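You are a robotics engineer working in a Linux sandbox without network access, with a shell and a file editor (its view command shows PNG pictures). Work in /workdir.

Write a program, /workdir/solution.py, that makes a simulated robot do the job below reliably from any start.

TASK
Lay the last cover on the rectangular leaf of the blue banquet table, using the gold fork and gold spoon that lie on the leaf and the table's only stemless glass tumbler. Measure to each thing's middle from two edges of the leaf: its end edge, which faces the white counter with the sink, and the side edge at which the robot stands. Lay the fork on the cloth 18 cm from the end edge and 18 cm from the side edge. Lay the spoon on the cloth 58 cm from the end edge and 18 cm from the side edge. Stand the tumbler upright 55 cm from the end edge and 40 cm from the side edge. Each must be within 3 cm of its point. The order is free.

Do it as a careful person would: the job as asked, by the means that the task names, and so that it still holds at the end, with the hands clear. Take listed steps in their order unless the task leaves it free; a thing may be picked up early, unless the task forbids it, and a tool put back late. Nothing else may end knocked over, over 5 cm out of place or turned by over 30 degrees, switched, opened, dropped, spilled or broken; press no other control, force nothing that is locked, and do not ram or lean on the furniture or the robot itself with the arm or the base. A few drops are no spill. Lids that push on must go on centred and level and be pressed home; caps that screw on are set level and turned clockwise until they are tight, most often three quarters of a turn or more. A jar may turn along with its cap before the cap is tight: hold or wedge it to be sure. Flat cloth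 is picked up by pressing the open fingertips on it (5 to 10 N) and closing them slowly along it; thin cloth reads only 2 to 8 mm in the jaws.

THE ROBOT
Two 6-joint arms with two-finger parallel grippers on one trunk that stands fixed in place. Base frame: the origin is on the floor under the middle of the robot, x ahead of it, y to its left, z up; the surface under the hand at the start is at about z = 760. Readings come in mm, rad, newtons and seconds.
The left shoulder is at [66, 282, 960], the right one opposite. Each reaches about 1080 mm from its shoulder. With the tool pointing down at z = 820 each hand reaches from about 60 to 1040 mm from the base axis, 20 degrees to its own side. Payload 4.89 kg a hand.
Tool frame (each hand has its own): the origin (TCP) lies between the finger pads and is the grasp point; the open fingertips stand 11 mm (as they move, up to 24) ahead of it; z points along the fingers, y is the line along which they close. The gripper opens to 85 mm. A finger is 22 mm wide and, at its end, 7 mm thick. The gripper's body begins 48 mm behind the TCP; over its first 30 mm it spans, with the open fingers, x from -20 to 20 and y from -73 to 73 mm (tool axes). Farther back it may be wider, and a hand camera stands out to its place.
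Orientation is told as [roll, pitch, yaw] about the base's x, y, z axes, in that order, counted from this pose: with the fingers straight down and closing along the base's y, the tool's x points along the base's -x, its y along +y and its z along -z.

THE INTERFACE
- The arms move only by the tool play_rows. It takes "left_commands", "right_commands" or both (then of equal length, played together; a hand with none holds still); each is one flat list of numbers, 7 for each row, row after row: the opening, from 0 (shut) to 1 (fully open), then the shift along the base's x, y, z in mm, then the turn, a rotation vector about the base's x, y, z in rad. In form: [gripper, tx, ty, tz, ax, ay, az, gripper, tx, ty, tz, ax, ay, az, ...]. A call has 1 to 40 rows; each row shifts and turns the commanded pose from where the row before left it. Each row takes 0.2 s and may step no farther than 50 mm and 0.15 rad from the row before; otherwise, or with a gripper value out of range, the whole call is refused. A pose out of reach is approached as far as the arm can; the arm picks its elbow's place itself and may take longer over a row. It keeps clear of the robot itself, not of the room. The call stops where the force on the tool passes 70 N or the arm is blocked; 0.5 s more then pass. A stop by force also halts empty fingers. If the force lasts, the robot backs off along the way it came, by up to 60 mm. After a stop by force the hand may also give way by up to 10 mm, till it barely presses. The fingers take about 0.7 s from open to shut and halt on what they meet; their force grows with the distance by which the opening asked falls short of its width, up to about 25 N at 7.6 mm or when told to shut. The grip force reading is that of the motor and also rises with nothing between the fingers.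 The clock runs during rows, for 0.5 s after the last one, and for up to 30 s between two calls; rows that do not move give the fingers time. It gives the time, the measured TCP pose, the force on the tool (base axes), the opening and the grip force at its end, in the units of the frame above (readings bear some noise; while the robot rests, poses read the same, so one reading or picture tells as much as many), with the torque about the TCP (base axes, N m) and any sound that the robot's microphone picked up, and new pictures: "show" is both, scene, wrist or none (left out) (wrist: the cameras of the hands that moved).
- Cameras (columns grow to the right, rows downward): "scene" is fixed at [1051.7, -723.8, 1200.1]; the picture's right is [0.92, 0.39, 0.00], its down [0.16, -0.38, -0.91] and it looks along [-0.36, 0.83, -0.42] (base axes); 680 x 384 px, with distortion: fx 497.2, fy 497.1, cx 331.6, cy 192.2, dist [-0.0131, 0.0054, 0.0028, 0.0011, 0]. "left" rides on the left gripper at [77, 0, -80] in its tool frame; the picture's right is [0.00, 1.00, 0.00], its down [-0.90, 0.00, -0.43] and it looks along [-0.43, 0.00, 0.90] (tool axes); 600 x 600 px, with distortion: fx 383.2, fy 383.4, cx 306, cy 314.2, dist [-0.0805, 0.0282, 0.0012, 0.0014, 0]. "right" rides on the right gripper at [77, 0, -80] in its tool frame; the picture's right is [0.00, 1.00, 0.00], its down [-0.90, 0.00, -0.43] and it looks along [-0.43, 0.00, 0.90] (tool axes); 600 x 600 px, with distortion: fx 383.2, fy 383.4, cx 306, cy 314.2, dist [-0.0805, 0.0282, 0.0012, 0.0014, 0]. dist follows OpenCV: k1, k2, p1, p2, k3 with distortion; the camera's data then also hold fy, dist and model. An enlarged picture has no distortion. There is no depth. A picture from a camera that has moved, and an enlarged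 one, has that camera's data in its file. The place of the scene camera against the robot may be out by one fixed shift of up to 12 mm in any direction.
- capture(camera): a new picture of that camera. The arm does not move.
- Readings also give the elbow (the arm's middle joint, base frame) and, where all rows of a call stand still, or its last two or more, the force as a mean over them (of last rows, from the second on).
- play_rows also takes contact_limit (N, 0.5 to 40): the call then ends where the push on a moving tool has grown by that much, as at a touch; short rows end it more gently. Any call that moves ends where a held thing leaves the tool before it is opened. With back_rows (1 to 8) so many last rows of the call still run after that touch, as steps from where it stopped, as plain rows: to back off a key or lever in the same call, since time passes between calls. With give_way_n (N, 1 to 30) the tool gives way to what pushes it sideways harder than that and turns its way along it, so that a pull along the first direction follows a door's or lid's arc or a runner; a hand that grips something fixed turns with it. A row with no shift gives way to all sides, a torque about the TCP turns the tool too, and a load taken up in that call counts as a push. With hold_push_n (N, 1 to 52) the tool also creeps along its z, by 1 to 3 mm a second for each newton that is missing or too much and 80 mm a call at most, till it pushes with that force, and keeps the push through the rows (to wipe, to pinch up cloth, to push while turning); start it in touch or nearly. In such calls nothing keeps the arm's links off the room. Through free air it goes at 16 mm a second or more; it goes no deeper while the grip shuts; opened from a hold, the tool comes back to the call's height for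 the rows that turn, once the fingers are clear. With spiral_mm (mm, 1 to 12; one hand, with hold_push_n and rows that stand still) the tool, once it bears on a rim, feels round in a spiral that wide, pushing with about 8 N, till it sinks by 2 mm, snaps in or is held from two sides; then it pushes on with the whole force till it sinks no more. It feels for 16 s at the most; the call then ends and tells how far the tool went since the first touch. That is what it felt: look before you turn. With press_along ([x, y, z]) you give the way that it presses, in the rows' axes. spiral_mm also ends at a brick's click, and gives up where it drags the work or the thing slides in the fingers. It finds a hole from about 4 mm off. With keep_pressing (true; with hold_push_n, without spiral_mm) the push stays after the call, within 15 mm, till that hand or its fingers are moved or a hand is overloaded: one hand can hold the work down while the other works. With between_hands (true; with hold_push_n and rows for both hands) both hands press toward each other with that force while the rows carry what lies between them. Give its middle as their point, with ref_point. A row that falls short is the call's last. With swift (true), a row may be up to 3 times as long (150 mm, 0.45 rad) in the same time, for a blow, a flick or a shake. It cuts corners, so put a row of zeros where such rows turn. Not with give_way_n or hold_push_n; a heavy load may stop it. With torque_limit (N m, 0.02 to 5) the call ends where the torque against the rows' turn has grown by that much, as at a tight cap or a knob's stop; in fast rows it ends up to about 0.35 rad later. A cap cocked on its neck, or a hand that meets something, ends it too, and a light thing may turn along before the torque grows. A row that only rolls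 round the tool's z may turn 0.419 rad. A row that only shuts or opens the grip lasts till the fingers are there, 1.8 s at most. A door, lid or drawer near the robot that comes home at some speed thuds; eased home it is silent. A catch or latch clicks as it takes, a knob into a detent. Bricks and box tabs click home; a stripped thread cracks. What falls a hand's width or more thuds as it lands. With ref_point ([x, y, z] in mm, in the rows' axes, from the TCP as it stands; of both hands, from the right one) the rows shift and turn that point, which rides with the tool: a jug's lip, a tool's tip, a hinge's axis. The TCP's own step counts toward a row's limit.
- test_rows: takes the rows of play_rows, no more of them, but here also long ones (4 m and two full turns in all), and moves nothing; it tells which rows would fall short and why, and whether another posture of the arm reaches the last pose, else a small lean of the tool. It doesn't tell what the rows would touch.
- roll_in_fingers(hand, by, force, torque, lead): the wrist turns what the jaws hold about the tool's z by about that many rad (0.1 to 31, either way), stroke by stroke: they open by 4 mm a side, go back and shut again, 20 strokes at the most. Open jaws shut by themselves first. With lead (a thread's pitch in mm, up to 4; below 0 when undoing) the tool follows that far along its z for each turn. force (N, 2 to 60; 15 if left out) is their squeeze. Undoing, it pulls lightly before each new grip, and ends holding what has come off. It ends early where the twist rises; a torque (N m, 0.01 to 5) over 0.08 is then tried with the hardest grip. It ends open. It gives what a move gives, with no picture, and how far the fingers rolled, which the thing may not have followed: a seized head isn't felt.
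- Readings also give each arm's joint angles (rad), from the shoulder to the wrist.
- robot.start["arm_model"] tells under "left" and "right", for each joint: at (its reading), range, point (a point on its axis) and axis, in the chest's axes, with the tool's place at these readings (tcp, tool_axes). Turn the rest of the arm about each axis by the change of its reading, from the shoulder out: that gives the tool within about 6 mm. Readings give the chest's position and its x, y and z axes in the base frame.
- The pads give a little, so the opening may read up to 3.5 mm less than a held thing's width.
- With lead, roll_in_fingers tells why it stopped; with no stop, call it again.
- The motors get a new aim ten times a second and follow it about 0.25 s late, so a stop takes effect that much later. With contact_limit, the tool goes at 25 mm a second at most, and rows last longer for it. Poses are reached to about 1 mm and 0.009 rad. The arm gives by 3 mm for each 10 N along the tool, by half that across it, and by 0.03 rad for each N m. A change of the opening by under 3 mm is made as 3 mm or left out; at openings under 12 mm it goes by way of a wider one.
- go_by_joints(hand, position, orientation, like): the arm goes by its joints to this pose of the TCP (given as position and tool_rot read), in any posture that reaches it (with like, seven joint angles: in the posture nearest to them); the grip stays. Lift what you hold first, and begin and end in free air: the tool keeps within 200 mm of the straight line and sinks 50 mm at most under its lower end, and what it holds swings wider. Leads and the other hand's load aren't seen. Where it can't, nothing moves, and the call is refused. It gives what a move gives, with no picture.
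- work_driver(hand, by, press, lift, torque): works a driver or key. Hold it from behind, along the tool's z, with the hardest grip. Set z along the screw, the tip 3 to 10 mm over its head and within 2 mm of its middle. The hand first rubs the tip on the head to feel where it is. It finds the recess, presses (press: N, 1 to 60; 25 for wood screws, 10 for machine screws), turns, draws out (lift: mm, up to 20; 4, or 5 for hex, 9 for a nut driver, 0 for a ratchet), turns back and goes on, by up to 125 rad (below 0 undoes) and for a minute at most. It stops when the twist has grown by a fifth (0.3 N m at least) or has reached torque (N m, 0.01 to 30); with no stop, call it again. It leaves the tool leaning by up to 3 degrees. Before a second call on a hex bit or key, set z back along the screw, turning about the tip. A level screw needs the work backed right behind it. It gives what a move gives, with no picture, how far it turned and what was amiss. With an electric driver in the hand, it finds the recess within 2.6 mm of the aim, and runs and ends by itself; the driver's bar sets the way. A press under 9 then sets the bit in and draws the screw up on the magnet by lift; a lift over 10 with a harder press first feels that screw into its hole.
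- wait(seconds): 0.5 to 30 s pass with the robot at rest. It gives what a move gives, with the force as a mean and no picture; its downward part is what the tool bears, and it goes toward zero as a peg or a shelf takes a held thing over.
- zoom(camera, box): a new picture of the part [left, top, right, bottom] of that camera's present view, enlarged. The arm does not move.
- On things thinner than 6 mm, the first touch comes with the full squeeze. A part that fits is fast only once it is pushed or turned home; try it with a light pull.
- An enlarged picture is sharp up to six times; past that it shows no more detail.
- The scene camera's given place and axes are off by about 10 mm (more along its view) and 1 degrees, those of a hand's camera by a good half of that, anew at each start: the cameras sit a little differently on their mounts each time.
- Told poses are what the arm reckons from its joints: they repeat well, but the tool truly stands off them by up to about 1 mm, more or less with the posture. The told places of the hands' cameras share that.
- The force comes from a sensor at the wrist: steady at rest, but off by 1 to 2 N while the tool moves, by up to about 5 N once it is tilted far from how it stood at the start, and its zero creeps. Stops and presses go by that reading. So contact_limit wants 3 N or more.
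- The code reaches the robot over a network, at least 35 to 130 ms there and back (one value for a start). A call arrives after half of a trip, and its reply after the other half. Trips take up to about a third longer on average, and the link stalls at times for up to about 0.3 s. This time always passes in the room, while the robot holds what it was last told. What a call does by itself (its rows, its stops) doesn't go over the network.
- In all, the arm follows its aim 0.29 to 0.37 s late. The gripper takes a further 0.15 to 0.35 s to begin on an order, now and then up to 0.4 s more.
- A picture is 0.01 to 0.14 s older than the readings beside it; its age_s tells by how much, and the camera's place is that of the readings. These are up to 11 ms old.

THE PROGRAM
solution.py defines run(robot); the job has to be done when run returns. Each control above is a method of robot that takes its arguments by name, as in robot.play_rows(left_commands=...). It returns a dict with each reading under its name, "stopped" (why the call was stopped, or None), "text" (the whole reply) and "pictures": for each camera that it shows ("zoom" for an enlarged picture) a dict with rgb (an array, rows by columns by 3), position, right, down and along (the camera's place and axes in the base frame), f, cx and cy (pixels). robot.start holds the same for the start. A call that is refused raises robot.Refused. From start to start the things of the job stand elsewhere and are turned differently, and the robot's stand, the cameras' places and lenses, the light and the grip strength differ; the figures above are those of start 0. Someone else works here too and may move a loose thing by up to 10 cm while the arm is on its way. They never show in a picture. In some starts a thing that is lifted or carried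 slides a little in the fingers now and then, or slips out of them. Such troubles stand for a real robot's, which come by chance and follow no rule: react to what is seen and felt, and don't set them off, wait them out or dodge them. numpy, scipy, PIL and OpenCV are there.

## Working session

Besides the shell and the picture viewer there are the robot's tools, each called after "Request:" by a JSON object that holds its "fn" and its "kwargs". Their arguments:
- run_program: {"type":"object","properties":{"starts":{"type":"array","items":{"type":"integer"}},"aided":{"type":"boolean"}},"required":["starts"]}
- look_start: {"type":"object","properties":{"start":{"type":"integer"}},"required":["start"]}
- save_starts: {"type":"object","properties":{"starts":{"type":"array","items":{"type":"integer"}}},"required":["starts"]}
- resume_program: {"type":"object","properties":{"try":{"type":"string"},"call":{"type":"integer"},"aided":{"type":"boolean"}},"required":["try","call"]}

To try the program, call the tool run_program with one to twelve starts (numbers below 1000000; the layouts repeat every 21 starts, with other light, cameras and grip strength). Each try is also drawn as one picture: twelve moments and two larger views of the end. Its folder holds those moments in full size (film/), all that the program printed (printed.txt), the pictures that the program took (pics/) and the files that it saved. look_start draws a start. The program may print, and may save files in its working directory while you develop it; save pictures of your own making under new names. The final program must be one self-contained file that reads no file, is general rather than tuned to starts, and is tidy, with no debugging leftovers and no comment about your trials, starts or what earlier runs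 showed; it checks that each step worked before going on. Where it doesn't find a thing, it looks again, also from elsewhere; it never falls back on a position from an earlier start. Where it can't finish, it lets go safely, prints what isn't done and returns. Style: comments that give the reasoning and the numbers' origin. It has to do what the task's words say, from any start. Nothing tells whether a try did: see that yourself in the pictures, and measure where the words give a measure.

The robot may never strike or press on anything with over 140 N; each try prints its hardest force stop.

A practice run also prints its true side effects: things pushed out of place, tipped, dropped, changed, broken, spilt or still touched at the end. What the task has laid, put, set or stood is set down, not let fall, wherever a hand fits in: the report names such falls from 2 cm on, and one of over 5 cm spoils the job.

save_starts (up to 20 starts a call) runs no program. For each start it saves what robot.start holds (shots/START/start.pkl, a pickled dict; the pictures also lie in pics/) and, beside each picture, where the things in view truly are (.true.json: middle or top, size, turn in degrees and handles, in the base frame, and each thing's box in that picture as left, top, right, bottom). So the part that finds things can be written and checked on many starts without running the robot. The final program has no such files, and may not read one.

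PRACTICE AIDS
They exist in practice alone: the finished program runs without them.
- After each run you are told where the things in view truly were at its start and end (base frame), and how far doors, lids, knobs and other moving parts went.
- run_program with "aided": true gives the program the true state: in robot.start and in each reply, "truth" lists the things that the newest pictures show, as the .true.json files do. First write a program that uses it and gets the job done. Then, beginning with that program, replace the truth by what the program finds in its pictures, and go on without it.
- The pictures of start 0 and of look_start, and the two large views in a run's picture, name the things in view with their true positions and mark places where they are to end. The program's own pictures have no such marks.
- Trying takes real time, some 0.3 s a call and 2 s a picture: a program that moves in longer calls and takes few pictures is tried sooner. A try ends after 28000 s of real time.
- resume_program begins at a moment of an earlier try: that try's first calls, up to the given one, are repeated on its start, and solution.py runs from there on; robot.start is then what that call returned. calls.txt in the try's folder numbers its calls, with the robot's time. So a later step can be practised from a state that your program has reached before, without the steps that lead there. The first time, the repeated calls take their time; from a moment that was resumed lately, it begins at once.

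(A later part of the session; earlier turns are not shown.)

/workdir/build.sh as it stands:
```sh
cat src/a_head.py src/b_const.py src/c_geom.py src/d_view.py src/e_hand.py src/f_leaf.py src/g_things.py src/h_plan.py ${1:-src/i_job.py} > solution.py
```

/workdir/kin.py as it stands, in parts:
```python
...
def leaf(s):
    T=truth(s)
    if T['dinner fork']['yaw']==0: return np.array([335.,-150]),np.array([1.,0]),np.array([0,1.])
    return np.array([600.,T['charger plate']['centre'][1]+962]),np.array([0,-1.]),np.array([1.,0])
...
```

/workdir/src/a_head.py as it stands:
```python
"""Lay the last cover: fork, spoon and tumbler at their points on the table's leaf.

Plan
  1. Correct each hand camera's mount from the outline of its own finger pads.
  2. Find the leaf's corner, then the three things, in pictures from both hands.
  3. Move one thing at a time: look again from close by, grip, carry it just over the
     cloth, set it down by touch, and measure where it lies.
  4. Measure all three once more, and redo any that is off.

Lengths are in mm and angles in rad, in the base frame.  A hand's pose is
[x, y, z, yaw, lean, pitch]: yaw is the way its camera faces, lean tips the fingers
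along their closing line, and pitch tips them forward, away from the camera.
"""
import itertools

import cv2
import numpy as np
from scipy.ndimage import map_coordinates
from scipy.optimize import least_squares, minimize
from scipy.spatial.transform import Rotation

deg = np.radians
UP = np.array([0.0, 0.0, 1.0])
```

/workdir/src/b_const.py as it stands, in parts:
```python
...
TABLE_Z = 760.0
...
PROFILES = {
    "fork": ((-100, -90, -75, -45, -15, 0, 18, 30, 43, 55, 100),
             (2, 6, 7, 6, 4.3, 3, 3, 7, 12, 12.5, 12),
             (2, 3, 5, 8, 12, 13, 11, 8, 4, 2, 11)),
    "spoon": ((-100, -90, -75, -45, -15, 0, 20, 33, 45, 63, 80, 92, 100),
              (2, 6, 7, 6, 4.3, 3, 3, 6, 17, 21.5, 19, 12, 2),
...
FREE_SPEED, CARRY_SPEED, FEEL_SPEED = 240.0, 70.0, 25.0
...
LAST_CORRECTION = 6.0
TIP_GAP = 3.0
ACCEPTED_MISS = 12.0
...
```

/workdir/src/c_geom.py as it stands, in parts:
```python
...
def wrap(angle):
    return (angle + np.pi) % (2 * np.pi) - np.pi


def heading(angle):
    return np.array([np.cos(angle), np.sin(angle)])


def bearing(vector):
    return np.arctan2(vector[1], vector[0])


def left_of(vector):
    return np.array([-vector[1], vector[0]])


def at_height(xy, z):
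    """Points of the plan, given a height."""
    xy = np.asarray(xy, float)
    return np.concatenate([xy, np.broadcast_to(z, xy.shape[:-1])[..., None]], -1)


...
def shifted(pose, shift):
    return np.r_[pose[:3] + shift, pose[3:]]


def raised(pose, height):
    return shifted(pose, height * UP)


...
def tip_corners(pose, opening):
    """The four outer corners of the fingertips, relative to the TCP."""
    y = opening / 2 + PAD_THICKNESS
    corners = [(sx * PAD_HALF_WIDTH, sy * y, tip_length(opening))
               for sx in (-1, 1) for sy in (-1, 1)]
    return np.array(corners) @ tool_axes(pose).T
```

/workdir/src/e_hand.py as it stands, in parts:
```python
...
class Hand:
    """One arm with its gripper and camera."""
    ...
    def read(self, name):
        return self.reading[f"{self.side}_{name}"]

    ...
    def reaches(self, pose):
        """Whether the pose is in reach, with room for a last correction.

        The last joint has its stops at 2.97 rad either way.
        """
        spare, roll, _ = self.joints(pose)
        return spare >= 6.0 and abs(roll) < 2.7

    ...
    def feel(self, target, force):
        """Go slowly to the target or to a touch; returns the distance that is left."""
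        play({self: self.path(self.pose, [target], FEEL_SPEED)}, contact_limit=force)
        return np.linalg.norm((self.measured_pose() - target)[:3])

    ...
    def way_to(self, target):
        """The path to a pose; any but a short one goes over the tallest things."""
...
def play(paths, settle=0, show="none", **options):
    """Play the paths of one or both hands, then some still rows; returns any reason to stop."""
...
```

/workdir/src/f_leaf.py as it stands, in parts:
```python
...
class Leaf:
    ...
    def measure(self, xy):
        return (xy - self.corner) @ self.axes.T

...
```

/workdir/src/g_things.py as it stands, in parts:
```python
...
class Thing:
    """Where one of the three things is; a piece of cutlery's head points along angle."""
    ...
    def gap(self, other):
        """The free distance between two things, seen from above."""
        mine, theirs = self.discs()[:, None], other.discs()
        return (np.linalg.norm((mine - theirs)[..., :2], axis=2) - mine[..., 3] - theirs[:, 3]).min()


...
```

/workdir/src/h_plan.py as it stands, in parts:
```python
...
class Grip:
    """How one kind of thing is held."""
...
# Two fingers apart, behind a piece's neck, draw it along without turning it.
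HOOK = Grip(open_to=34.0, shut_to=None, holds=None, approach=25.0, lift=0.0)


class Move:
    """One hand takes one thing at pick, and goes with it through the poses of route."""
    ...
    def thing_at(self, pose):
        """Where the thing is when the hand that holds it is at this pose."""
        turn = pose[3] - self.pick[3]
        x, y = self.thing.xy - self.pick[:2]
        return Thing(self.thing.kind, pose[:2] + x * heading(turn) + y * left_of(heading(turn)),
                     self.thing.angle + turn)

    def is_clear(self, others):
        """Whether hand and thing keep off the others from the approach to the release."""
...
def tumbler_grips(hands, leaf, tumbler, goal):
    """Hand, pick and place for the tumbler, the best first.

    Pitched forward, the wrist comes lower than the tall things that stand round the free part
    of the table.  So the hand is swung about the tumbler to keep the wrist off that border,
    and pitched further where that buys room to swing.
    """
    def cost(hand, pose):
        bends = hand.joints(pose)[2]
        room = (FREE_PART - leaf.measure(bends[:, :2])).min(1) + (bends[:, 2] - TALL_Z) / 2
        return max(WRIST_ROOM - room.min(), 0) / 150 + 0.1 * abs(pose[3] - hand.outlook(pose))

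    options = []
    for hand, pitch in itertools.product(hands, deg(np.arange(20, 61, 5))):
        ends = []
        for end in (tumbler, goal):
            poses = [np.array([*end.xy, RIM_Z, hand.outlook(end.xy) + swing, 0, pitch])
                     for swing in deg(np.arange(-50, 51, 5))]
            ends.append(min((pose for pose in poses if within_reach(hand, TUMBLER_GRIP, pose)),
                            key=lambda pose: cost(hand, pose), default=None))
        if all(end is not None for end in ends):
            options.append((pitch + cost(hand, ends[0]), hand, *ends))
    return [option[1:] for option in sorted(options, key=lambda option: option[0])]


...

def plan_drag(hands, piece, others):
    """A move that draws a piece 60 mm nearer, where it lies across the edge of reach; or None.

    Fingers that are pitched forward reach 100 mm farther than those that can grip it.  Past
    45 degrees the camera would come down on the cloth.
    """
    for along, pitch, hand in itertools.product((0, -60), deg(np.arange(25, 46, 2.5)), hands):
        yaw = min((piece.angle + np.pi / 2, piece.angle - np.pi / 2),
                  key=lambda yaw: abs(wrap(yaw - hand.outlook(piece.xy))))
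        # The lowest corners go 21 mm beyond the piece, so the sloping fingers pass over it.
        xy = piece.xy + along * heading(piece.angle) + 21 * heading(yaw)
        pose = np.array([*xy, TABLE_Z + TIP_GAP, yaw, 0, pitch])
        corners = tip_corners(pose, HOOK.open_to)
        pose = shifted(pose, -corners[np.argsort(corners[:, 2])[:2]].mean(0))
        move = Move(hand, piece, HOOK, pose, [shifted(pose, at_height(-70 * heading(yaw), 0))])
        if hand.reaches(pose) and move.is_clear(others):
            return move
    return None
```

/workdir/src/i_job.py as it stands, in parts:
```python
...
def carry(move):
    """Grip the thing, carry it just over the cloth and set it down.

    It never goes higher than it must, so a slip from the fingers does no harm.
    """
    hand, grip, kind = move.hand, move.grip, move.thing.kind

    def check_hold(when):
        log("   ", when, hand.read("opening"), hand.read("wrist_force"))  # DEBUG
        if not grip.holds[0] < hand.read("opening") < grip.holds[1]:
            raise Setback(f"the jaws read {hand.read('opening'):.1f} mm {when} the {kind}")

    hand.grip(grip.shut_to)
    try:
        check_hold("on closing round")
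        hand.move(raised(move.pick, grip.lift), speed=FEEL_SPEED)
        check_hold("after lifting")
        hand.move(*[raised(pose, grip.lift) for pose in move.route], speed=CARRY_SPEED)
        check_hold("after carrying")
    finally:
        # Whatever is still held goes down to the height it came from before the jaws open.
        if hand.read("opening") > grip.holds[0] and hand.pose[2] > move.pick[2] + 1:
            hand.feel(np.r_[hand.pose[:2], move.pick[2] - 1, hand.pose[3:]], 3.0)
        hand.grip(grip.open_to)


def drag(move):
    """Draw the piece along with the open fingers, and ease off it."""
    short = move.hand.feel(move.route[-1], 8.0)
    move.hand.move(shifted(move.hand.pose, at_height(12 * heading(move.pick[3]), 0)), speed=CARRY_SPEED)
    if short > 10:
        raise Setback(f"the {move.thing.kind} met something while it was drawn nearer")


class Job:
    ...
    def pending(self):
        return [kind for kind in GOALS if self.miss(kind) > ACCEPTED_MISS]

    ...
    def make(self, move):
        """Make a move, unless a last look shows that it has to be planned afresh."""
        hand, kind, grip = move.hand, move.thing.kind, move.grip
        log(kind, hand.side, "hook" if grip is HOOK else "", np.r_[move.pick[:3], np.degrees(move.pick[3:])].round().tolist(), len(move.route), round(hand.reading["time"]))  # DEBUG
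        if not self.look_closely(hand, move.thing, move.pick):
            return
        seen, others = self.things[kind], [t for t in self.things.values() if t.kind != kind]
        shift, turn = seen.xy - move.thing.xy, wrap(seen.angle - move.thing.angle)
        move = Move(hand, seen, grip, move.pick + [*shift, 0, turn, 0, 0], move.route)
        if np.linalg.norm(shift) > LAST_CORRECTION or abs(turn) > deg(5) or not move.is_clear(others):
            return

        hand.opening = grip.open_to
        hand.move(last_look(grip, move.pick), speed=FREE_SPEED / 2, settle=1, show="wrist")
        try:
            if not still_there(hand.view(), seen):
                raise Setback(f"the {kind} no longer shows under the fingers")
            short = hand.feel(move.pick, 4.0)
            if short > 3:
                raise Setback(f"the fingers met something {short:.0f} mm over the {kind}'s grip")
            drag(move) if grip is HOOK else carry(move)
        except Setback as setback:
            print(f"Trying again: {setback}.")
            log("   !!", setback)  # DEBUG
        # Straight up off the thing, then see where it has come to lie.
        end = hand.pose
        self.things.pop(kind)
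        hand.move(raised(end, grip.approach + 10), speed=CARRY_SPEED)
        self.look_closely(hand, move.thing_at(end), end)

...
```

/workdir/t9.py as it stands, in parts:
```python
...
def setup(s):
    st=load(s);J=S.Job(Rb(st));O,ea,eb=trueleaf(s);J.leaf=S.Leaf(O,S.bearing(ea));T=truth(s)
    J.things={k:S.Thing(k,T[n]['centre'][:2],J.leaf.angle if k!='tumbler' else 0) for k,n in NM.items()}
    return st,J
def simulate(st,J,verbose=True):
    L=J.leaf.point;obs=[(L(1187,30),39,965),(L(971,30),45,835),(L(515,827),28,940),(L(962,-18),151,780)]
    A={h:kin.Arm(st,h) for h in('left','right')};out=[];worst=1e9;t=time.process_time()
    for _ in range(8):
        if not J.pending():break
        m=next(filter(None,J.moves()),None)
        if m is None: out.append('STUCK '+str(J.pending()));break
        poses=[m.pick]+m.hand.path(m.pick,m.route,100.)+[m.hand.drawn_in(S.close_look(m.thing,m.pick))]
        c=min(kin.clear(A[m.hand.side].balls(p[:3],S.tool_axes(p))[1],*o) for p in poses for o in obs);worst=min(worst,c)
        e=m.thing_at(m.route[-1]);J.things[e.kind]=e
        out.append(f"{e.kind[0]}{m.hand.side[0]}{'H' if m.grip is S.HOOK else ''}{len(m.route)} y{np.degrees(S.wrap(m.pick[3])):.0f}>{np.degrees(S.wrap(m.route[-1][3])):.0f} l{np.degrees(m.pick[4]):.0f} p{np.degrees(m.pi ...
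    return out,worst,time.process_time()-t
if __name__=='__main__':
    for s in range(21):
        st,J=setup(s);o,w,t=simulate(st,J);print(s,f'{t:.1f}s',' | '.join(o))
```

```bash
cd /workdir && python - <<'EOF'
p='src/b_const.py';s=open(p).read()
s=s.replace("TIP_GAP = 3.0","TIP_GAP = 2.0")
open(p,'w').write(s)
p='src/h_plan.py';s=open(p).read()
s=s.replace('''HOOK = Grip(open_to=34.0, shut_to=None, holds=None, approach=25.0, lift=0.0)
''','''RAKE = Grip(open_to=34.0, shut_to=None, holds=None, approach=25.0, lift=0.0)
# Shut fingers let it turn, but they can come at it aslant, which reaches farther.
HOOK = Grip(open_to=0.0, shut_to=None, holds=None, approach=25.0, lift=0.0)
''')
a=s.index('def plan_drag')
s=s[:a]+'''def drag_pose(piece, grip, along, across, yaw, pitch):
    """The fingertips on the cloth just beyond a piece, which is to be drawn against across."""
    places, half_widths, heights = PROFILES[piece.kind]
    # The fingers slope back over the piece; 6 mm more allow for the error of its place.
    beyond = (np.interp(along, places, half_widths) + 6
              + np.interp(along, places, heights) * np.tan(pitch))
    pose = np.array([*piece.xy + along * heading(piece.angle), TABLE_Z + TIP_GAP, yaw, 0, pitch])
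    corners = tip_corners(pose, grip.open_to)
    lowest = corners[np.argsort(corners[:, 2])[:2]]
    beyond += np.ptp(lowest[:, :2] @ across) / 2
    return shifted(pose, at_height(beyond * across, 0) - lowest.mean(0))


def plan_drag(hands, piece, others):
    """A move that draws a piece some 50 mm nearer, where it is too far to grip; or None.

    Fingers that are pitched forward reach 100 mm farther than those that can grip it.  Past
    45 degrees the camera would come down on the cloth.  If the middle is out of reach even
    so, the nearer end is drawn in.
    """
    holds = [(RAKE, 0)] + [(HOOK, along) for along in (0, -30, 25, -60, 60, -80, 80)]
    for (grip, along), pitch, hand in itertools.product(holds, deg(np.arange(25, 46, 2.5)), hands):
        outlook = hand.outlook(piece.xy + along * heading(piece.angle))
        across = left_of(heading(piece.angle))
        across = across * np.sign(across @ heading(outlook))
        slant = 0 if grip is RAKE else np.clip(wrap(outlook - bearing(across)), -deg(45), deg(45))
        pose = drag_pose(piece, grip, along, across, bearing(across) + slant, pitch)
        move = Move(hand, piece, grip, pose, [shifted(pose, at_height(-70 * across, 0))])
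        if hand.reaches(pose) and move.is_clear(others):
            return move
    return None
'''
s=s.replace("deg(np.arange(20, 61, 5))","deg(np.arange(20, 66, 5))")
open(p,'w').write(s)

p='src/i_job.py';s=open(p).read()
s=s.replace('''    short = move.hand.feel(move.route[-1], 8.0)
    move.hand.move(shifted(move.hand.pose, at_height(12 * heading(move.pick[3]), 0)), speed=CARRY_SPEED)
''','''    hand, end = move.hand, move.route[-1]
    short = hand.feel(end, 8.0)
    hand.move(hand.pose + 0.2 * (move.pick - end), speed=CARRY_SPEED)
''').replace('"""Draw the piece along with the open fingers, and ease off it."""','"""Draw the piece along with the fingertips, and ease off it."""')
s=s.replace("drag(move) if grip is HOOK else carry(move)","drag(move) if grip in (RAKE, HOOK) else carry(move)")
s=s.replace('"hook" if grip is HOOK else ""','"hook" if grip is HOOK else "rake" if grip is RAKE else ""')
s=s.replace("move.pick[2] - 1, hand.pose[3:]], 3.0)","move.pick[2], hand.pose[3:]], 3.0)")
open(p,'w').write(s)
p='t9.py';s=open(p).read()
s=s.replace("{'H' if m.grip is S.HOOK else ''}","{'H' if m.grip is S.HOOK else 'R' if m.grip is S.RAKE else ''}")
s=s.replace("e=m.thing_at(m.route[-1]);","""e=m.thing_at(m.route[-1])
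        if m.grip is S.HOOK:  # turns about the far support
            t0=m.thing;u=S.heading(t0.angle);al=(m.pick[:2]-t0.xy)@u;pv=55 if al<5 else -97;d=(m.route[-1]-m.pick)[:2]*55/70
            P=t0.xy+pv*u;Q=t0.xy+al*u+d;u2=(Q-P)/np.linalg.norm(Q-P)*np.sign(al-pv);e=S.Thing(t0.kind,P-pv*u2,S.bearing(u2))
        """)
open(p,'w').write(s)
EOF
sh build.sh
cat > t11.py <<'EOF'
from t9 import *
import sys
kinds=sys.argv[1].split(',');lay=eval(sys.argv[2]);N=int(sys.argv[3])
rng=np.random.default_rng(1);tot=bad=0
for s in lay:
  for k in kinds:
    for rep in range(N):
        st,J=setup(s);t=J.things[k]
        n=S.Thing(k,t.xy+S.heading((rep+rng.uniform())*2*np.pi/N)*rng.uniform(60,95),t.angle+(k!='tumbler')*rng.uniform(-.25,.25));q=J.leaf.measure(n.xy)
        if not(q[1]>10 and q[0]>100 and all(n.gap(o)>5 for o in J.things.values() if o is not t) and np.linalg.norm(q-[962,-18])>200):continue
        J.things[k]=n;o,w,tm=simulate(st,J);tot+=1;fail=bool(J.pending());bad+=fail
        if w<35 or fail or len(o)>5 or tm>6: print(s,k,n.xy.round(),round(min(np.linalg.norm(n.xy-h.base[:2]) for h in J.hands)),round(np.degrees(n.angle-t.angle)),f'{tm:.1f}s',' | '.join(x.split()[0]+' '+x.split()[-1] for x in o))
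print(tot,bad)
EOF
python t9.py | grep -E '^(1|2|3|12|16) '; (python t11.py fork '[0,1,2,3,8,12,16,18]' 12 > tmp/o1.txt &  python t11.py tumbler '[4,7,11,13,16,17,20]' 10 > tmp/o2.txt; wait); cat tmp/o1.txt tmp/o2.txt
```

```text
1 0.3s flR1 y0>0 l0 p38 c389 | fl1 y-90>0 l12 p0 c431 | sr1 y-90>0 l0 p0 c225 | tr1 y10>22 l0 p30 c118
2 0.5s sl1 y-90>0 l0 p0 c232 | flR1 y0>0 l0 p35 c376 | fl1 y-90>0 l3 p15 c447 | tr1 y-10>20 l0 p25 c134
3 0.3s fl1 y-90>0 l12 p30 c467 | sr1 y-90>0 l0 p0 c224 | tr1 y-56>20 l0 p25 c144
12 0.3s fl1 y-90>0 l12 p25 c409 | sr1 y-90>0 l0 p0 c225 | tr1 y-11>22 l0 p30 c138
16 1.9s sl1 y-90>0 l0 p0 c232 | fr1 y-90>-90 l6 p-30 c146 | fl1 y-90>0 l0 p0 c505 | tr1 y-5>22 l0 p35 c126
1 fork [1149.  227.] 1106 -1 2.7s sr1 c225 | tr1 c118 | STUCK ['fork']
1 fork [1141.  269.] 1091 10 2.8s sr1 c225 | tr1 c118 | STUCK ['fork']
1 fork [1104.  142.] 1080 -6 2.0s sr1 c225 | tr1 c118 | STUCK ['fork']
1 fork [1120.  159.] 1092 9 2.6s sr1 c225 | tr1 c118 | STUCK ['fork']
1 fork [1136.  224.] 1094 -1 2.7s sr1 c225 | tr1 c118 | STUCK ['fork']
2 fork [1060.  -32.] 1073 9 2.3s sl1 c232 | STUCK 'tumbler']
2 fork [1066.  -13.] 1086 -9 2.4s sl1 c232 | STUCK 'tumbler']
3 fork [1084.  172.] 1053 -12 2.8s sr1 c224 | tr1 c144 | STUCK ['fork']
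3 fork [1089.  203.] 1051 -11 2.8s sr1 c224 | tr1 c144 | STUCK ['fork']
16 fork [1050. -104.] 1039 -13 3.1s frH1 c97 | sl1 c232 | STUCK 'tumbler']
93 10
7 tumbler [1179.  484.] 1121 0 0.6s sl2 c243 | fr1 c412 | STUCK ['tumbler']
7 tumbler [1154.  537.] 1100 0 0.7s sl2 c243 | fr1 c412 | STUCK ['tumbler']
7 tumbler [1140.  539.] 1087 0 0.7s sl2 c243 | fr1 c412 | STUCK ['tumbler']
7 tumbler [1089.  541.] 1037 0 0.7s sl2 c243 | fr1 c412 | tl1 c21
7 tumbler [1144.  407.] 1085 0 0.7s sl2 c243 | fr1 c412 | STUCK ['tumbler']
7 tumbler [1208.  456.] 1149 0 0.7s sl2 c243 | fr1 c412 | STUCK ['tumbler']
13 tumbler [1143.  474.] 1084 0 0.1s fl1 c363 | sl1 c243 | STUCK ['tumbler']
13 tumbler [1139.  487.] 1081 0 0.1s fl1 c363 | sl1 c243 | STUCK ['tumbler']
13 tumbler [1103.  526.] 1048 0 0.1s fl1 c363 | sl1 c243 | tl1 c22
13 tumbler [1161.  416.] 1101 0 0.1s fl1 c363 | sl1 c243 | STUCK ['tumbler']
16 tumbler [1176. -298.] 1123 0 1.6s sl1 c232 | fr1 c146 | fl1 c505 | STUCK ['tumbler']
16 tumbler [1143. -273.] 1093 0 1.8s sl1 c232 | fr1 c146 | fl1 c505 | STUCK ['tumbler']
16 tumbler [1145. -401.] 1085 0 1.7s sl1 c232 | fr1 c146 | fl1 c505 | STUCK ['tumbler']
16 tumbler [1171. -341.] 1114 0 1.8s sl1 c232 | fr1 c146 | fl1 c505 | STUCK ['tumbler']
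17 tumbler [ 865. -550.] 816 0 0.2s fl1 c412 | sl1 c218 | tr1 c9
20 tumbler [1173. -287.] 1121 0 0.1s fl1 c331 | sl1 c232 | STUCK ['tumbler']
20 tumbler [1128. -265.] 1079 0 0.1s fl1 c331 | sl1 c232 | STUCK ['tumbler']
20 tumbler [1171. -377.] 1112 0 0.1s fl1 c331 | sl1 c232 | STUCK ['tumbler']
20 tumbler [1185. -359.] 1127 0 0.1s fl1 c331 | sl1 c232 | STUCK ['tumbler']
70 16
```

```bash
cd /workdir && cat > src/z_probe.py <<'EOF'


def run(robot):
    h = Hand(robot, "left")
    h.opening = 0.0
    for pitch in (45, 52, 60, 70):
        p = np.array([950, 130, 780, deg(-15), 0, deg(pitch)])
        p[2] = TABLE_Z + 1 - tip_corners(p, 0)[:, 2].min()
        play({h: h.way_to(raised(p, 70))})
        left = h.feel(p, 3.0)
        play({h: []}, 1, "scene")
        print(pitch, "tip z", round(p[2], 1), "left", round(left, 1), h.read("position"), h.read("wrist_force"), h.read("torque"), h.reading["stopped"])
        h.move(raised(p, 80))
    h.move(raised(h.pose, 200))
EOF
sh build.sh src/z_probe.py
```

```text
(no output)
```

Request:
{"fn": "resume_program", "kwargs": {"try": "010_start105", "call": 43}}

```text
start 105: the program ran to its end; ended at 146 s after 17 calls; force stops 0; side effects: none; picture: runs/015_start105/film.png
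truly, at the start (base frame, mm): dinner fork middle [940.0, -6.0, 767.0], turned -90.0 degrees; square table leaf top [1200.0, 110.0, 760.0], turned -90.0 degrees; soup spoon middle [611.0, 143.0, 768.0], turned -90.0 degrees; water glass middle [859.0, -302.0, 802.0], turned -155.0 degrees; napkin ring middle [630.0, -506.0, 801.0], turned 79.0 degrees; charger plate middle [582.0, -497.0, 769.0], turned -90.0 degrees; napkin middle [506.0, -472.0, 769.0], its own corners [[611.0, -603.0, 773.0], [646.0, -410.0, 772.0], [393.0, -372.0, 665.0], [373.0, -490.0, 686.0]], 39% lying open
truly, at the end (base frame, mm): dinner fork middle [780.0, 281.0, 767.0], turned -2.0 degrees; square table leaf top [1200.0, 110.0, 760.0], turned -90.0 degrees; soup spoon middle [780.0, -115.0, 768.0], turned 0.0 degrees; water glass middle [998.0, -85.0, 802.0], turned -144.0 degrees; napkin ring middle [630.0, -506.0, 801.0], turned 79.0 degrees; napkin middle [506.0, -472.0, 769.0], its own corners [[611.0, -603.0, 773.0], [646.0, -410.0, 772.0], [393.0, -372.0, 665.0], [373.0, -490.0, 686.0]], 39% lying open; charger plate middle [582.0, -497.0, 769.0], turned -90.0 degrees; wine glass middle [630.0, -722.0, 862.0], turned -90.0 degrees
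45 tip z 785.7 left 0.5 [949.9, 130.2, 785.3] [0.2, -1.0, 2.4] [0.12, 0.0, 0.08] None
52 tip z 784.4 left 0.4 [950.1, 129.9, 784.1] [-0.1, -1.9, 1.1] [0.19, 0.1, 0.2] None
60 tip z 782.5 left 16.0 [952.0, 128.5, 798.4] [-1.4, -2.1, 0.7] [0.21, 0.01, 0.3] None
70 tip z 779.5 left 64.3 [951.1, 129.6, 844.2] [-1.3, -2.3, -0.1] [0.12, -0.04, 0.32] None
```

```bash
cd /workdir && ls && ls src && cat build.sh && wc -l src/*.py && cat src/a_head.py src/b_const.py src/c_geom.py
```

```text
build.sh
calib.py
kin.py
lib.py
mont.py
off.py
pics
runs
sheet.py
shots
solution.py
src
start0
t10.py
t11.py
t2.py
t3.py
t4.py
t5.py
t6.py
t7.py
t8.py
t9.py
tmp
a_head.py
b_const.py
c_geom.py
d_view.py
e_hand.py
f_leaf.py
g_things.py
h_plan.py
i_job.py
z_probe.py
z_survey.py
cat src/a_head.py src/b_const.py src/c_geom.py src/d_view.py src/e_hand.py src/f_leaf.py src/g_things.py src/h_plan.py ${1:-src/i_job.py} > solution.py
   23 src/a_head.py
   47 src/b_const.py
   55 src/c_geom.py
  184 src/d_view.py
  173 src/e_hand.py
  104 src/f_leaf.py
  165 src/g_things.py
  208 src/h_plan.py
  230 src/i_job.py
   14 src/z_probe.py
   11 src/z_survey.py
 1214 total
"""Lay the last cover: fork, spoon and tumbler at their points on the table's leaf.

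Plan
  1. Correct each hand camera's mount from the outline of its own finger pads.
  2. Find the leaf's corner, then the three things, in pictures from both hands.
  3. Move one thing at a time: look again from close by, grip, carry it just over the
     cloth, set it down by touch, and measure where it lies.
  4. Measure all three once more, and redo any that is off.

Lengths are in mm and angles in rad, in the base frame.  A hand's pose is
[x, y, z, yaw, lean, pitch]: yaw is the way its camera faces, lean tips the fingers
along their closing line, and pitch tips them forward, away from the camera.
"""
import itertools

import cv2
import numpy as np
from scipy.ndimage import map_coordinates
from scipy.optimize import least_squares, minimize
from scipy.spatial.transform import Rotation

deg = np.radians
UP = np.array([0.0, 0.0, 1.0])

# ---- The job ----
TABLE_Z = 760.0
# From the end edge and from the side edge, as the task gives them.
GOALS = {"fork": (180.0, 180.0), "spoon": (580.0, 180.0), "tumbler": (550.0, 400.0)}

# ---- The hand, from the robot's description ----
FINGERS_DOWN = np.diag([-1.0, 1.0, -1.0])  # tool axes at zero roll, pitch and yaw
MAX_OPENING = 85.0
PAD_HALF_WIDTH = 11.0
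PAD_THICKNESS = 7.0
PAD_LENGTH = 37.5  # measured in the hand's pictures
CAMERA_AT = np.array([77.0, 0.0, -80.0])
CAMERA_PITCH = deg(25.5)  # the camera looks this far forward of the fingers
ROW_TIME, ROW_SHIFT, ROW_TURN, MAX_ROWS = 0.2, 48.0, 0.14, 40

EDGE_SPAN = 600
CLOTH_OVERHANG = (3.0, 17.0)

# ---- The things, measured in close pictures ----
# Along a piece from its middle toward its head: the place, half its width, its height.
PROFILES = {
    "fork": ((-100, -90, -75, -45, -15, 0, 18, 30, 43, 55, 100),
             (2, 6, 7, 6, 4.3, 3, 3, 7, 12, 12.5, 12),
             (2, 3, 5, 8, 12, 13, 11, 8, 4, 2, 11)),
    "spoon": ((-100, -90, -75, -45, -15, 0, 20, 33, 45, 63, 80, 92, 100),
              (2, 6, 7, 6, 4.3, 3, 3, 6, 17, 21.5, 19, 12, 2),
              (2, 3, 5, 9, 14, 15, 13, 11, 12, 13, 14, 15, 16)),
}
CUTLERY_Z = TABLE_Z + 8  # half the height of a piece
RIM_Z, RIM_RADIUS, TUMBLER_RADIUS = TABLE_Z + 84, 36.5, 43.5

# ---- Moving ----
FREE_SPEED, CARRY_SPEED, FEEL_SPEED = 240.0, 70.0, 25.0
TRAVEL_Z = TABLE_Z + 260  # the tallest things in reach are stemmed glasses of 205 mm
LAST_CORRECTION = 6.0
TIP_GAP = 2.0
ACCEPTED_MISS = 12.0
MAX_STEPS = 24
FREE_PART = np.array([1145.0, 795.0])
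WRIST_ROOM = 190.0
TALL_Z = TABLE_Z + 205
SURVEY = (((570, 60, 1095, -25), (570, -380, 1095, -25)),
          ((725, 300, 1095, -25), (725, -150, 1095, -25)),
          ((730, 260, 1130, 0), (730, -220, 1130, 0)),
          ((850, 260, 1130, 15), (850, -300, 1130, 15)))
SEARCH = ((250, 120), (600, 120), (900, 280), (900, 560), (600, 450), (250, 450))


# ======================================================================================
# Geometry
# ======================================================================================

def wrap(angle):
    return (angle + np.pi) % (2 * np.pi) - np.pi


def heading(angle):
    return np.array([np.cos(angle), np.sin(angle)])


def bearing(vector):
    return np.arctan2(vector[1], vector[0])


def left_of(vector):
    return np.array([-vector[1], vector[0]])


def at_height(xy, z):
    """Points of the plan, given a height."""
    xy = np.asarray(xy, float)
    return np.concatenate([xy, np.broadcast_to(z, xy.shape[:-1])[..., None]], -1)


def tool_axes(pose):
    yaw, lean, pitch = pose[3:]
    return Rotation.from_euler("ZXY", [yaw, lean, -pitch]).as_matrix() @ FINGERS_DOWN


def shifted(pose, shift):
    return np.r_[pose[:3] + shift, pose[3:]]


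def raised(pose, height):
    return shifted(pose, height * UP)


def tip_length(opening):
    """How far the fingertips stand ahead of the TCP.

    The pads swing on links of 57 mm, which gives the stated 11 mm open and 24 mm at most.
    """
    return 24.3 - 57.0 * (1 - np.sqrt(1 - ((opening - 12.0) / 114.0) ** 2))


def tip_corners(pose, opening):
    """The four outer corners of the fingertips, relative to the TCP."""
    y = opening / 2 + PAD_THICKNESS
    corners = [(sx * PAD_HALF_WIDTH, sy * y, tip_length(opening))
               for sx in (-1, 1) for sy in (-1, 1)]
    return np.array(corners) @ tool_axes(pose).T
```

```bash
cd /workdir && cat src/d_view.py src/e_hand.py
```

```text
# ======================================================================================
# Pictures
# ======================================================================================

def sample(image, pixels, outside=np.nan):
    """The image's values at (column, row) positions."""
    return map_coordinates(image, [pixels[..., 1], pixels[..., 0]], order=1, cval=outside)


class Camera:
    """A lens at a place; the columns of axes are the picture's right, down and along."""

    def __init__(self, picture, position, axes):
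        self.picture, self.position, self.axes = picture, position, axes

    @classmethod
    def told(cls, picture):
        axes = np.array([picture["right"], picture["down"], picture["along"]], float).T
        return cls(picture, np.array(picture["position"], float), axes)

    def corrected(self, mount):
        """The camera shifted and turned by six numbers, in its own axes."""
        return Camera(self.picture, self.position + self.axes @ mount[:3],
                      self.axes @ Rotation.from_rotvec(mount[3:]).as_matrix())

    def in_frame(self, origin, axes):
        return Camera(self.picture, axes.T @ (self.position - origin), axes.T @ self.axes)

    def project(self, points):
        lens = self.picture
        local = (points - self.position) @ self.axes
        depth = np.maximum(local[..., 2], 1e-3)
        x, y = local[..., 0] / depth, local[..., 1] / depth
        # The lens polynomial holds only in and near the picture; send the rest far outside.
        lost = x * x + y * y > 2.5
        x, y = np.where(lost, 3.0, x), np.where(lost, 3.0, y)
        k1, k2, p1, p2, k3 = lens.get("dist", np.zeros(5))
        r2 = x * x + y * y
        radial = 1 + r2 * (k1 + r2 * (k2 + r2 * k3))
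        u = x * radial + 2 * p1 * x * y + p2 * (r2 + 2 * x * x)
        v = y * radial + p1 * (r2 + 2 * y * y) + 2 * p2 * x * y
        return np.stack([lens["f"] * u + lens["cx"],
                         lens.get("fy", lens["f"]) * v + lens["cy"]], -1)


def pad_outline():
    """Points on the edges of the open pads that the hand's camera sees against the room.

    Returns the points and their edges' directions in the tool frame.  The ends of the
    edges are left out, because the pads' corners are rounded.
    """
    x, y, tip = PAD_HALF_WIDTH, MAX_OPENING / 2, tip_length(MAX_OPENING)
    root = tip - PAD_LENGTH
    edges = [((x, y + 2.5, tip), (x, y + 6, tip), 4),
             ((x - 4, y, tip), (4 - x, y, tip), 8),
             ((-x, y, tip - 4), (-x, y, root + 1), 16),
             ((-x, y + 0.6, root), (-x, y + 2.6, root), 3)]
    points, directions = [], []
    for (start, end, count), side in itertools.product(edges, (1, -1)):
        start, end = np.multiply(start, (1, side, 1)), np.multiply(end, (1, side, 1))
        points += list(np.linspace(start, end, count))
        directions += [(end - start) / np.linalg.norm(end - start)] * count
    return np.array(points), np.array(directions)


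def fit_mount(camera):
    """The mount's error, from a camera given in the tool frame; None if the pads don't fit.

    The told place is out by several mm, more than the open jaws have to spare round the
    tumbler.  At the pads one mm is over three pixels, so they show that error well.
    """
    grey = camera.picture["rgb"].astype(np.float32).mean(2)
    points, directions = pad_outline()
    middles = np.sign(points[:, 1:2]) * [0, MAX_OPENING / 2 + 3, 0] - [0, 0, 8]

    def outline(cam):
        pixels = cam.project(points)
        normals = (cam.project(points + 0.1 * directions) - pixels)[:, ::-1] * [1, -1]
        normals *= np.sign(((pixels - cam.project(middles)) * normals).sum(1))[:, None]
        return pixels, normals / np.linalg.norm(normals, axis=1)[:, None]

    # First the shift alone, on a grid: the pads are darker than whatever lies behind them.
    across, along = np.arange(-15, 15.1), np.arange(-24, 24.1, 1.5)
    shifts = np.stack(np.meshgrid(across, across, along), -1).reshape(-1, 3)
    pixels = camera.project(points[::2] - (shifts @ camera.axes.T)[:, None])
    step = 3 * outline(camera)[1][::2]
    soft = cv2.GaussianBlur(np.log(grey + 20), (0, 0), 2.5)
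    contrast = np.nan_to_num(sample(soft, pixels + step) - sample(soft, pixels - step))
    mount = np.r_[shifts[np.clip(contrast, -0.3, 0.4).mean(1).argmax()], 0, 0, 0]

    # Then all six numbers, on the sharpest step near each point, held by the stated spread.
    spread = np.array([4, 4, 7, 0.007, 0.007, 0.007])
    sharp = cv2.GaussianBlur(grey, (0, 0), 0.8)
    for reach in (6, 3, 2):
        pixels, normals = outline(camera.corrected(mount))
        offsets = np.arange(-reach, reach + 0.01, 0.1)
        scan = pixels[:, None] + offsets[:, None] * normals[:, None]
        step = 0.7 * normals[:, None]
        rise = np.nan_to_num(sample(sharp, scan + step) - sample(sharp, scan - step))
        best = rise.argmax(1)
        seen = (rise.max(1) > 6) & (best > 0) & (best < len(offsets) - 1)
        edge = pixels + offsets[best, None] * normals

        def misses(m):
            return ((camera.corrected(m).project(points) - edge) * normals).sum(1)[seen]

        mount = least_squares(lambda m: np.r_[misses(m) / 0.5, m / spread], mount,
                              loss="soft_l1", x_scale=spread).x
    return mount if (abs(misses(mount)) < 0.7).sum() > 0.6 * len(points) else None


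class Grid:
    """A rectangle of the plan in square cells: rows run along y, columns along x."""

    def __init__(self, low, high, cell):
        self.low, self.cell = np.asarray(low, float), cell
        self.points = np.stack(np.meshgrid(np.arange(low[0], high[0], cell),
                                           np.arange(low[1], high[1], cell)), -1)

    def sample(self, image, xy):
        return sample(image, (xy - self.low) / self.cell)


class View:
    """A picture from a hand's camera, with the mount corrected and the fingers masked."""

    def __init__(self, hand, picture):
        self.camera = Camera.told(picture)
        if hand.mount is not None:
            self.camera = self.camera.corrected(hand.mount)
        self.rgb = picture["rgb"].astype(np.float32)
        height, width = self.rgb.shape[:2]
        self.clear = np.full((height, width), 255, np.uint8)
        on_tool = self.camera.in_frame(np.array(hand.read("position")), hand.measured_axes())
        half, tip = hand.read("opening") / 2, tip_length(hand.read("opening"))
        finger = np.array([(13, half - 1, tip + 2), (13, half + 9, tip + 2), (-13, half - 1, tip),
                           (9, half + 16, tip - 6), (-13, half - 2, tip - 40)])
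        knuckle = np.array([(15, half + 17, tip - 28), (15, half + 48, tip - 38)])
        for side in (-1, 1):
            front = on_tool.project(finger * [1, side, 1])
            back = on_tool.project(knuckle * [1, side, 1])
            foot = (front[-1, 0] - side * 25, height)
            for part in (np.vstack([front, foot, back[0]]),
                         np.vstack([back, foot, (width / 2 + side * width, height + 150)])):
                cv2.fillConvexPoly(self.clear, cv2.convexHull(part.astype(np.int32)), 0)
        palm = on_tool.project(np.array([-17.0, 0.0, -46.0]))
        self.clear[int(palm[1]):] = 0

    def plan(self, grid, z):
        """The picture laid on the level plane at z, and where it shows that plane."""
        pixels = self.camera.project(at_height(grid.points, z)).astype(np.float32)
        image = cv2.remap(self.rgb, pixels, None, cv2.INTER_LINEAR, borderMode=cv2.BORDER_REPLICATE)
        seen = cv2.remap(self.clear, pixels, None, cv2.INTER_NEAREST) > 0
        # Beyond 70 degrees from straight down, things are too foreshortened to measure.
        reach = np.tan(deg(70)) * (self.camera.position[2] - z)
        return image, seen & (np.linalg.norm(grid.points - self.camera.position[:2], axis=2) < reach)

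    def onto(self, points, z):
        """Where points appear in the plan at height z."""
        eye = self.camera.position
        return eye[:2] + (points[..., :2] - eye[:2]) * (eye[2] - z) / (eye[2] - points[..., 2:])


def warmth(image):
    """Red over blue, whatever the brightness: the cloth is lowest, the floor higher, gold highest."""
    return (image[..., 0] - image[..., 2]) / (image.mean(2) + 20)


def merged(maps):
    """The mean of several plans, each with NaN where it shows nothing."""
    maps = np.array(maps)
    return (np.nansum(maps, 0) / np.maximum(np.isfinite(maps).sum(0), 1)).astype(np.float32)


def peaks(score, count, apart):
    """The (row, column) of the highest points of a map, at least so many cells apart."""
    score, found = score.copy(), []
    for _ in range(count):
        row, column = np.unravel_index(score.argmax(), score.shape)
        found.append((row, column))
        cv2.circle(score, (int(column), int(row)), apart, -1.0, -1)
    return found


# ======================================================================================
# Arms
# ======================================================================================

class Setback(Exception):
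    """A step did not go as planned; the message says what was seen or felt."""


class Hand:
    """One arm with its gripper and camera."""

    def __init__(self, robot, side):
        self.robot, self.side = robot, side
        self.outward = 1 if side == "left" else -1
        self.reading = robot.start
        self.opening = MAX_OPENING
        self.mount = None

        # The arm is two links in an upright plane and a wrist that is set off beside it.
        model = robot.start["arm_model"][side]
        chest, origin = np.array(robot.start["chest axes"]), robot.start["chest position"]
        points, axes = np.array(model["point"]) @ chest + origin, np.array(model["axis"]) @ chest
        wrist = points[5] + axes[5] * ((points[6] - points[5]) @ axes[5])
        self.base = np.r_[points[0, :2], points[1, 2]]
        self.wrist_offset = (wrist - self.base) @ axes[1]
        self.upper_arm, self.forearm, self.wrist_link = (
            np.linalg.norm(np.cross(link, axes[1]))
            for link in (points[3] - points[1], points[4] - points[3], wrist - points[4]))
        self.tool_length = np.linalg.norm(np.array(model["tcp"]) @ chest + origin - wrist)
        self.pose = self.measured_pose()

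    def read(self, name):
        return self.reading[f"{self.side}_{name}"]

    def measured_axes(self):
        return Rotation.from_euler("xyz", self.read("tool_rot")).as_matrix() @ FINGERS_DOWN

    def measured_pose(self):
        turn = Rotation.from_matrix(self.measured_axes() @ FINGERS_DOWN)
        yaw, lean, pitch = turn.as_euler("ZXY")
        return self.unwound(np.r_[self.read("position"), yaw, lean, -pitch])

    def outlook(self, point):
        """The direction from the arm's base to a point."""
        return bearing(point[:2] - self.base[:2])

    def unwound(self, pose):
        """The same pose, its yaw counted from the middle of the last joint's range."""
        middle = self.outlook(pose)
        return np.r_[pose[:3], middle + wrap(pose[3] - middle), pose[4:]]

    def joints(self, pose):
        """The arm at a pose: reach to spare, last joint's angle, and its bends' places."""
        axes = tool_axes(pose)
        wrist = pose[:3] - self.tool_length * axes[:, 2]
        radius = max(np.linalg.norm((wrist - self.base)[:2]), abs(self.wrist_offset))
        ahead = at_height(heading(self.outlook(wrist) - np.arcsin(self.wrist_offset / radius)), 0)
        beside = at_height(left_of(ahead), 0)
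        link = np.cross(axes[:, 2], beside)
        link /= np.linalg.norm(link)
        knuckle = wrist - self.wrist_link * link
        forearm_end = knuckle - self.wrist_offset * beside
        spare = self.upper_arm + self.forearm - np.linalg.norm(forearm_end - self.base)
        roll = np.arctan2(link @ axes[:, 1], -link @ axes[:, 0])
        return spare, roll, np.array([forearm_end, knuckle, wrist])

    def reaches(self, pose):
        """Whether the pose is in reach, with room for a last correction.

        The last joint has its stops at 2.97 rad either way.
        """
        spare, roll, _ = self.joints(pose)
        return spare >= 6.0 and abs(roll) < 2.7

    def drawn_in(self, pose):
        """The pose, moved toward the arm's base as far as it takes to reach it."""
        for _ in range(5):
            short = 2.0 - self.joints(pose)[0]
            if short < 0.1:
                break
            pose = shifted(pose, at_height(-short * heading(self.outlook(pose)), 0))
        return pose

    def path(self, start, targets, speed):
        """One pose a row through the targets, easing in and out."""
        step = speed * ROW_TIME
        turn = min(step / 200, ROW_TURN)  # turning is slowed along with shifting
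        poses, last = [], self.unwound(start)
        for target in map(self.unwound, targets):
            # Where the straight line leaves the arm's reach, the way follows its border.
            way = np.array([self.drawn_in(pose) for pose in np.linspace(last, target, 12)])
            change = np.diff(way, axis=0)
            rows = np.r_[0, np.cumsum(np.maximum(np.linalg.norm(change[:, :3], axis=1) / step,
                                                 np.linalg.norm(change[:, 3:], axis=1) / turn))]
            if rows[-1] > 0.01:
                count = int(np.ceil(rows[-1]))
                marks = np.r_[np.arange(0.5, count), count] * rows[-1] / count
                poses += list(np.array([np.interp(marks, rows, column) for column in way.T]).T)
            last = target
        return poses

    def rows(self, poses):
        numbers = []
        for before, after in zip([self.pose, *poses], poses):
            turn = Rotation.from_matrix(tool_axes(after) @ tool_axes(before).T).as_rotvec()
            numbers += [self.opening / MAX_OPENING, *(after - before)[:3], *turn]
        return [float(number) for number in numbers]

    def move(self, *targets, speed=FREE_SPEED, **options):
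        """Go through the targets; anything that stops the arm is a setback."""
        stopped = play({self: self.path(self.pose, targets, speed)}, **options)
        if stopped:
            raise Setback(f"the {self.side} hand was stopped: {stopped}")

    def feel(self, target, force):
        """Go slowly to the target or to a touch; returns the distance that is left."""
        play({self: self.path(self.pose, [target], FEEL_SPEED)}, contact_limit=force)
        return np.linalg.norm((self.measured_pose() - target)[:3])

    def grip(self, opening):
        """Drive the jaws to an opening, and return the one at which they halt."""
        self.opening = opening
        play({self: []}, settle=2)
        return self.read("opening")

    def way_to(self, target):
        """The path to a pose; any but a short one goes over the tallest things."""
        change = self.unwound(target) - self.pose
        targets = [target]
        if np.linalg.norm(change[:2]) > 80 or np.linalg.norm(change[3:]) > deg(30):
            targets = [raised(pose, max(TRAVEL_Z - pose[2], 0)) for pose in (self.pose, target)]
            targets.append(target)
        return self.path(self.pose, targets, FREE_SPEED)

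    def view(self):
        """The picture that came with the last reading; the first good one sets the mount."""
        picture = self.reading["pictures"][self.side]
        if self.mount is None:
            self.mount = fit_mount(Camera.told(picture).in_frame(np.array(self.read("position")),
                                                                 self.measured_axes()))
        return View(self, picture)


def play(paths, settle=0, show="none", **options):
    """Play the paths of one or both hands, then some still rows; returns any reason to stop."""
    count = max(len(path) for path in paths.values()) + settle
    paths = {hand: path + [(path or [hand.pose])[-1]] * (count - len(path))
             for hand, path in paths.items()}
    for first in range(0, count, MAX_ROWS):
        parts = {hand: path[first:first + MAX_ROWS] for hand, path in paths.items()}
        commands = {f"{hand.side}_commands": hand.rows(part) for hand, part in parts.items()}
        reply = next(iter(paths)).robot.play_rows(
            **commands, **options, show=show if first + MAX_ROWS >= count else "none")
        for hand, part in parts.items():
            hand.reading = reply
            # Rows count from the commanded pose, which a stop brings back to the tool.
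            hand.pose = hand.measured_pose() if reply["stopped"] else part[-1]
        if reply["stopped"]:
            return reply["stopped"]
    return None


def look_from(poses):
    """Take one or both hands to their poses with open jaws, and return what they see."""
    for hand in poses:
        hand.opening = MAX_OPENING
    # One still row lets the arm catch up: a picture may be older than its readings.
    stopped = play({hand: hand.way_to(pose) for hand, pose in poses.items()}, 1, "wrist")
    if stopped:
        raise Setback(f"an arm was stopped on its way: {stopped}")
    return [hand.view() for hand in poses]
```

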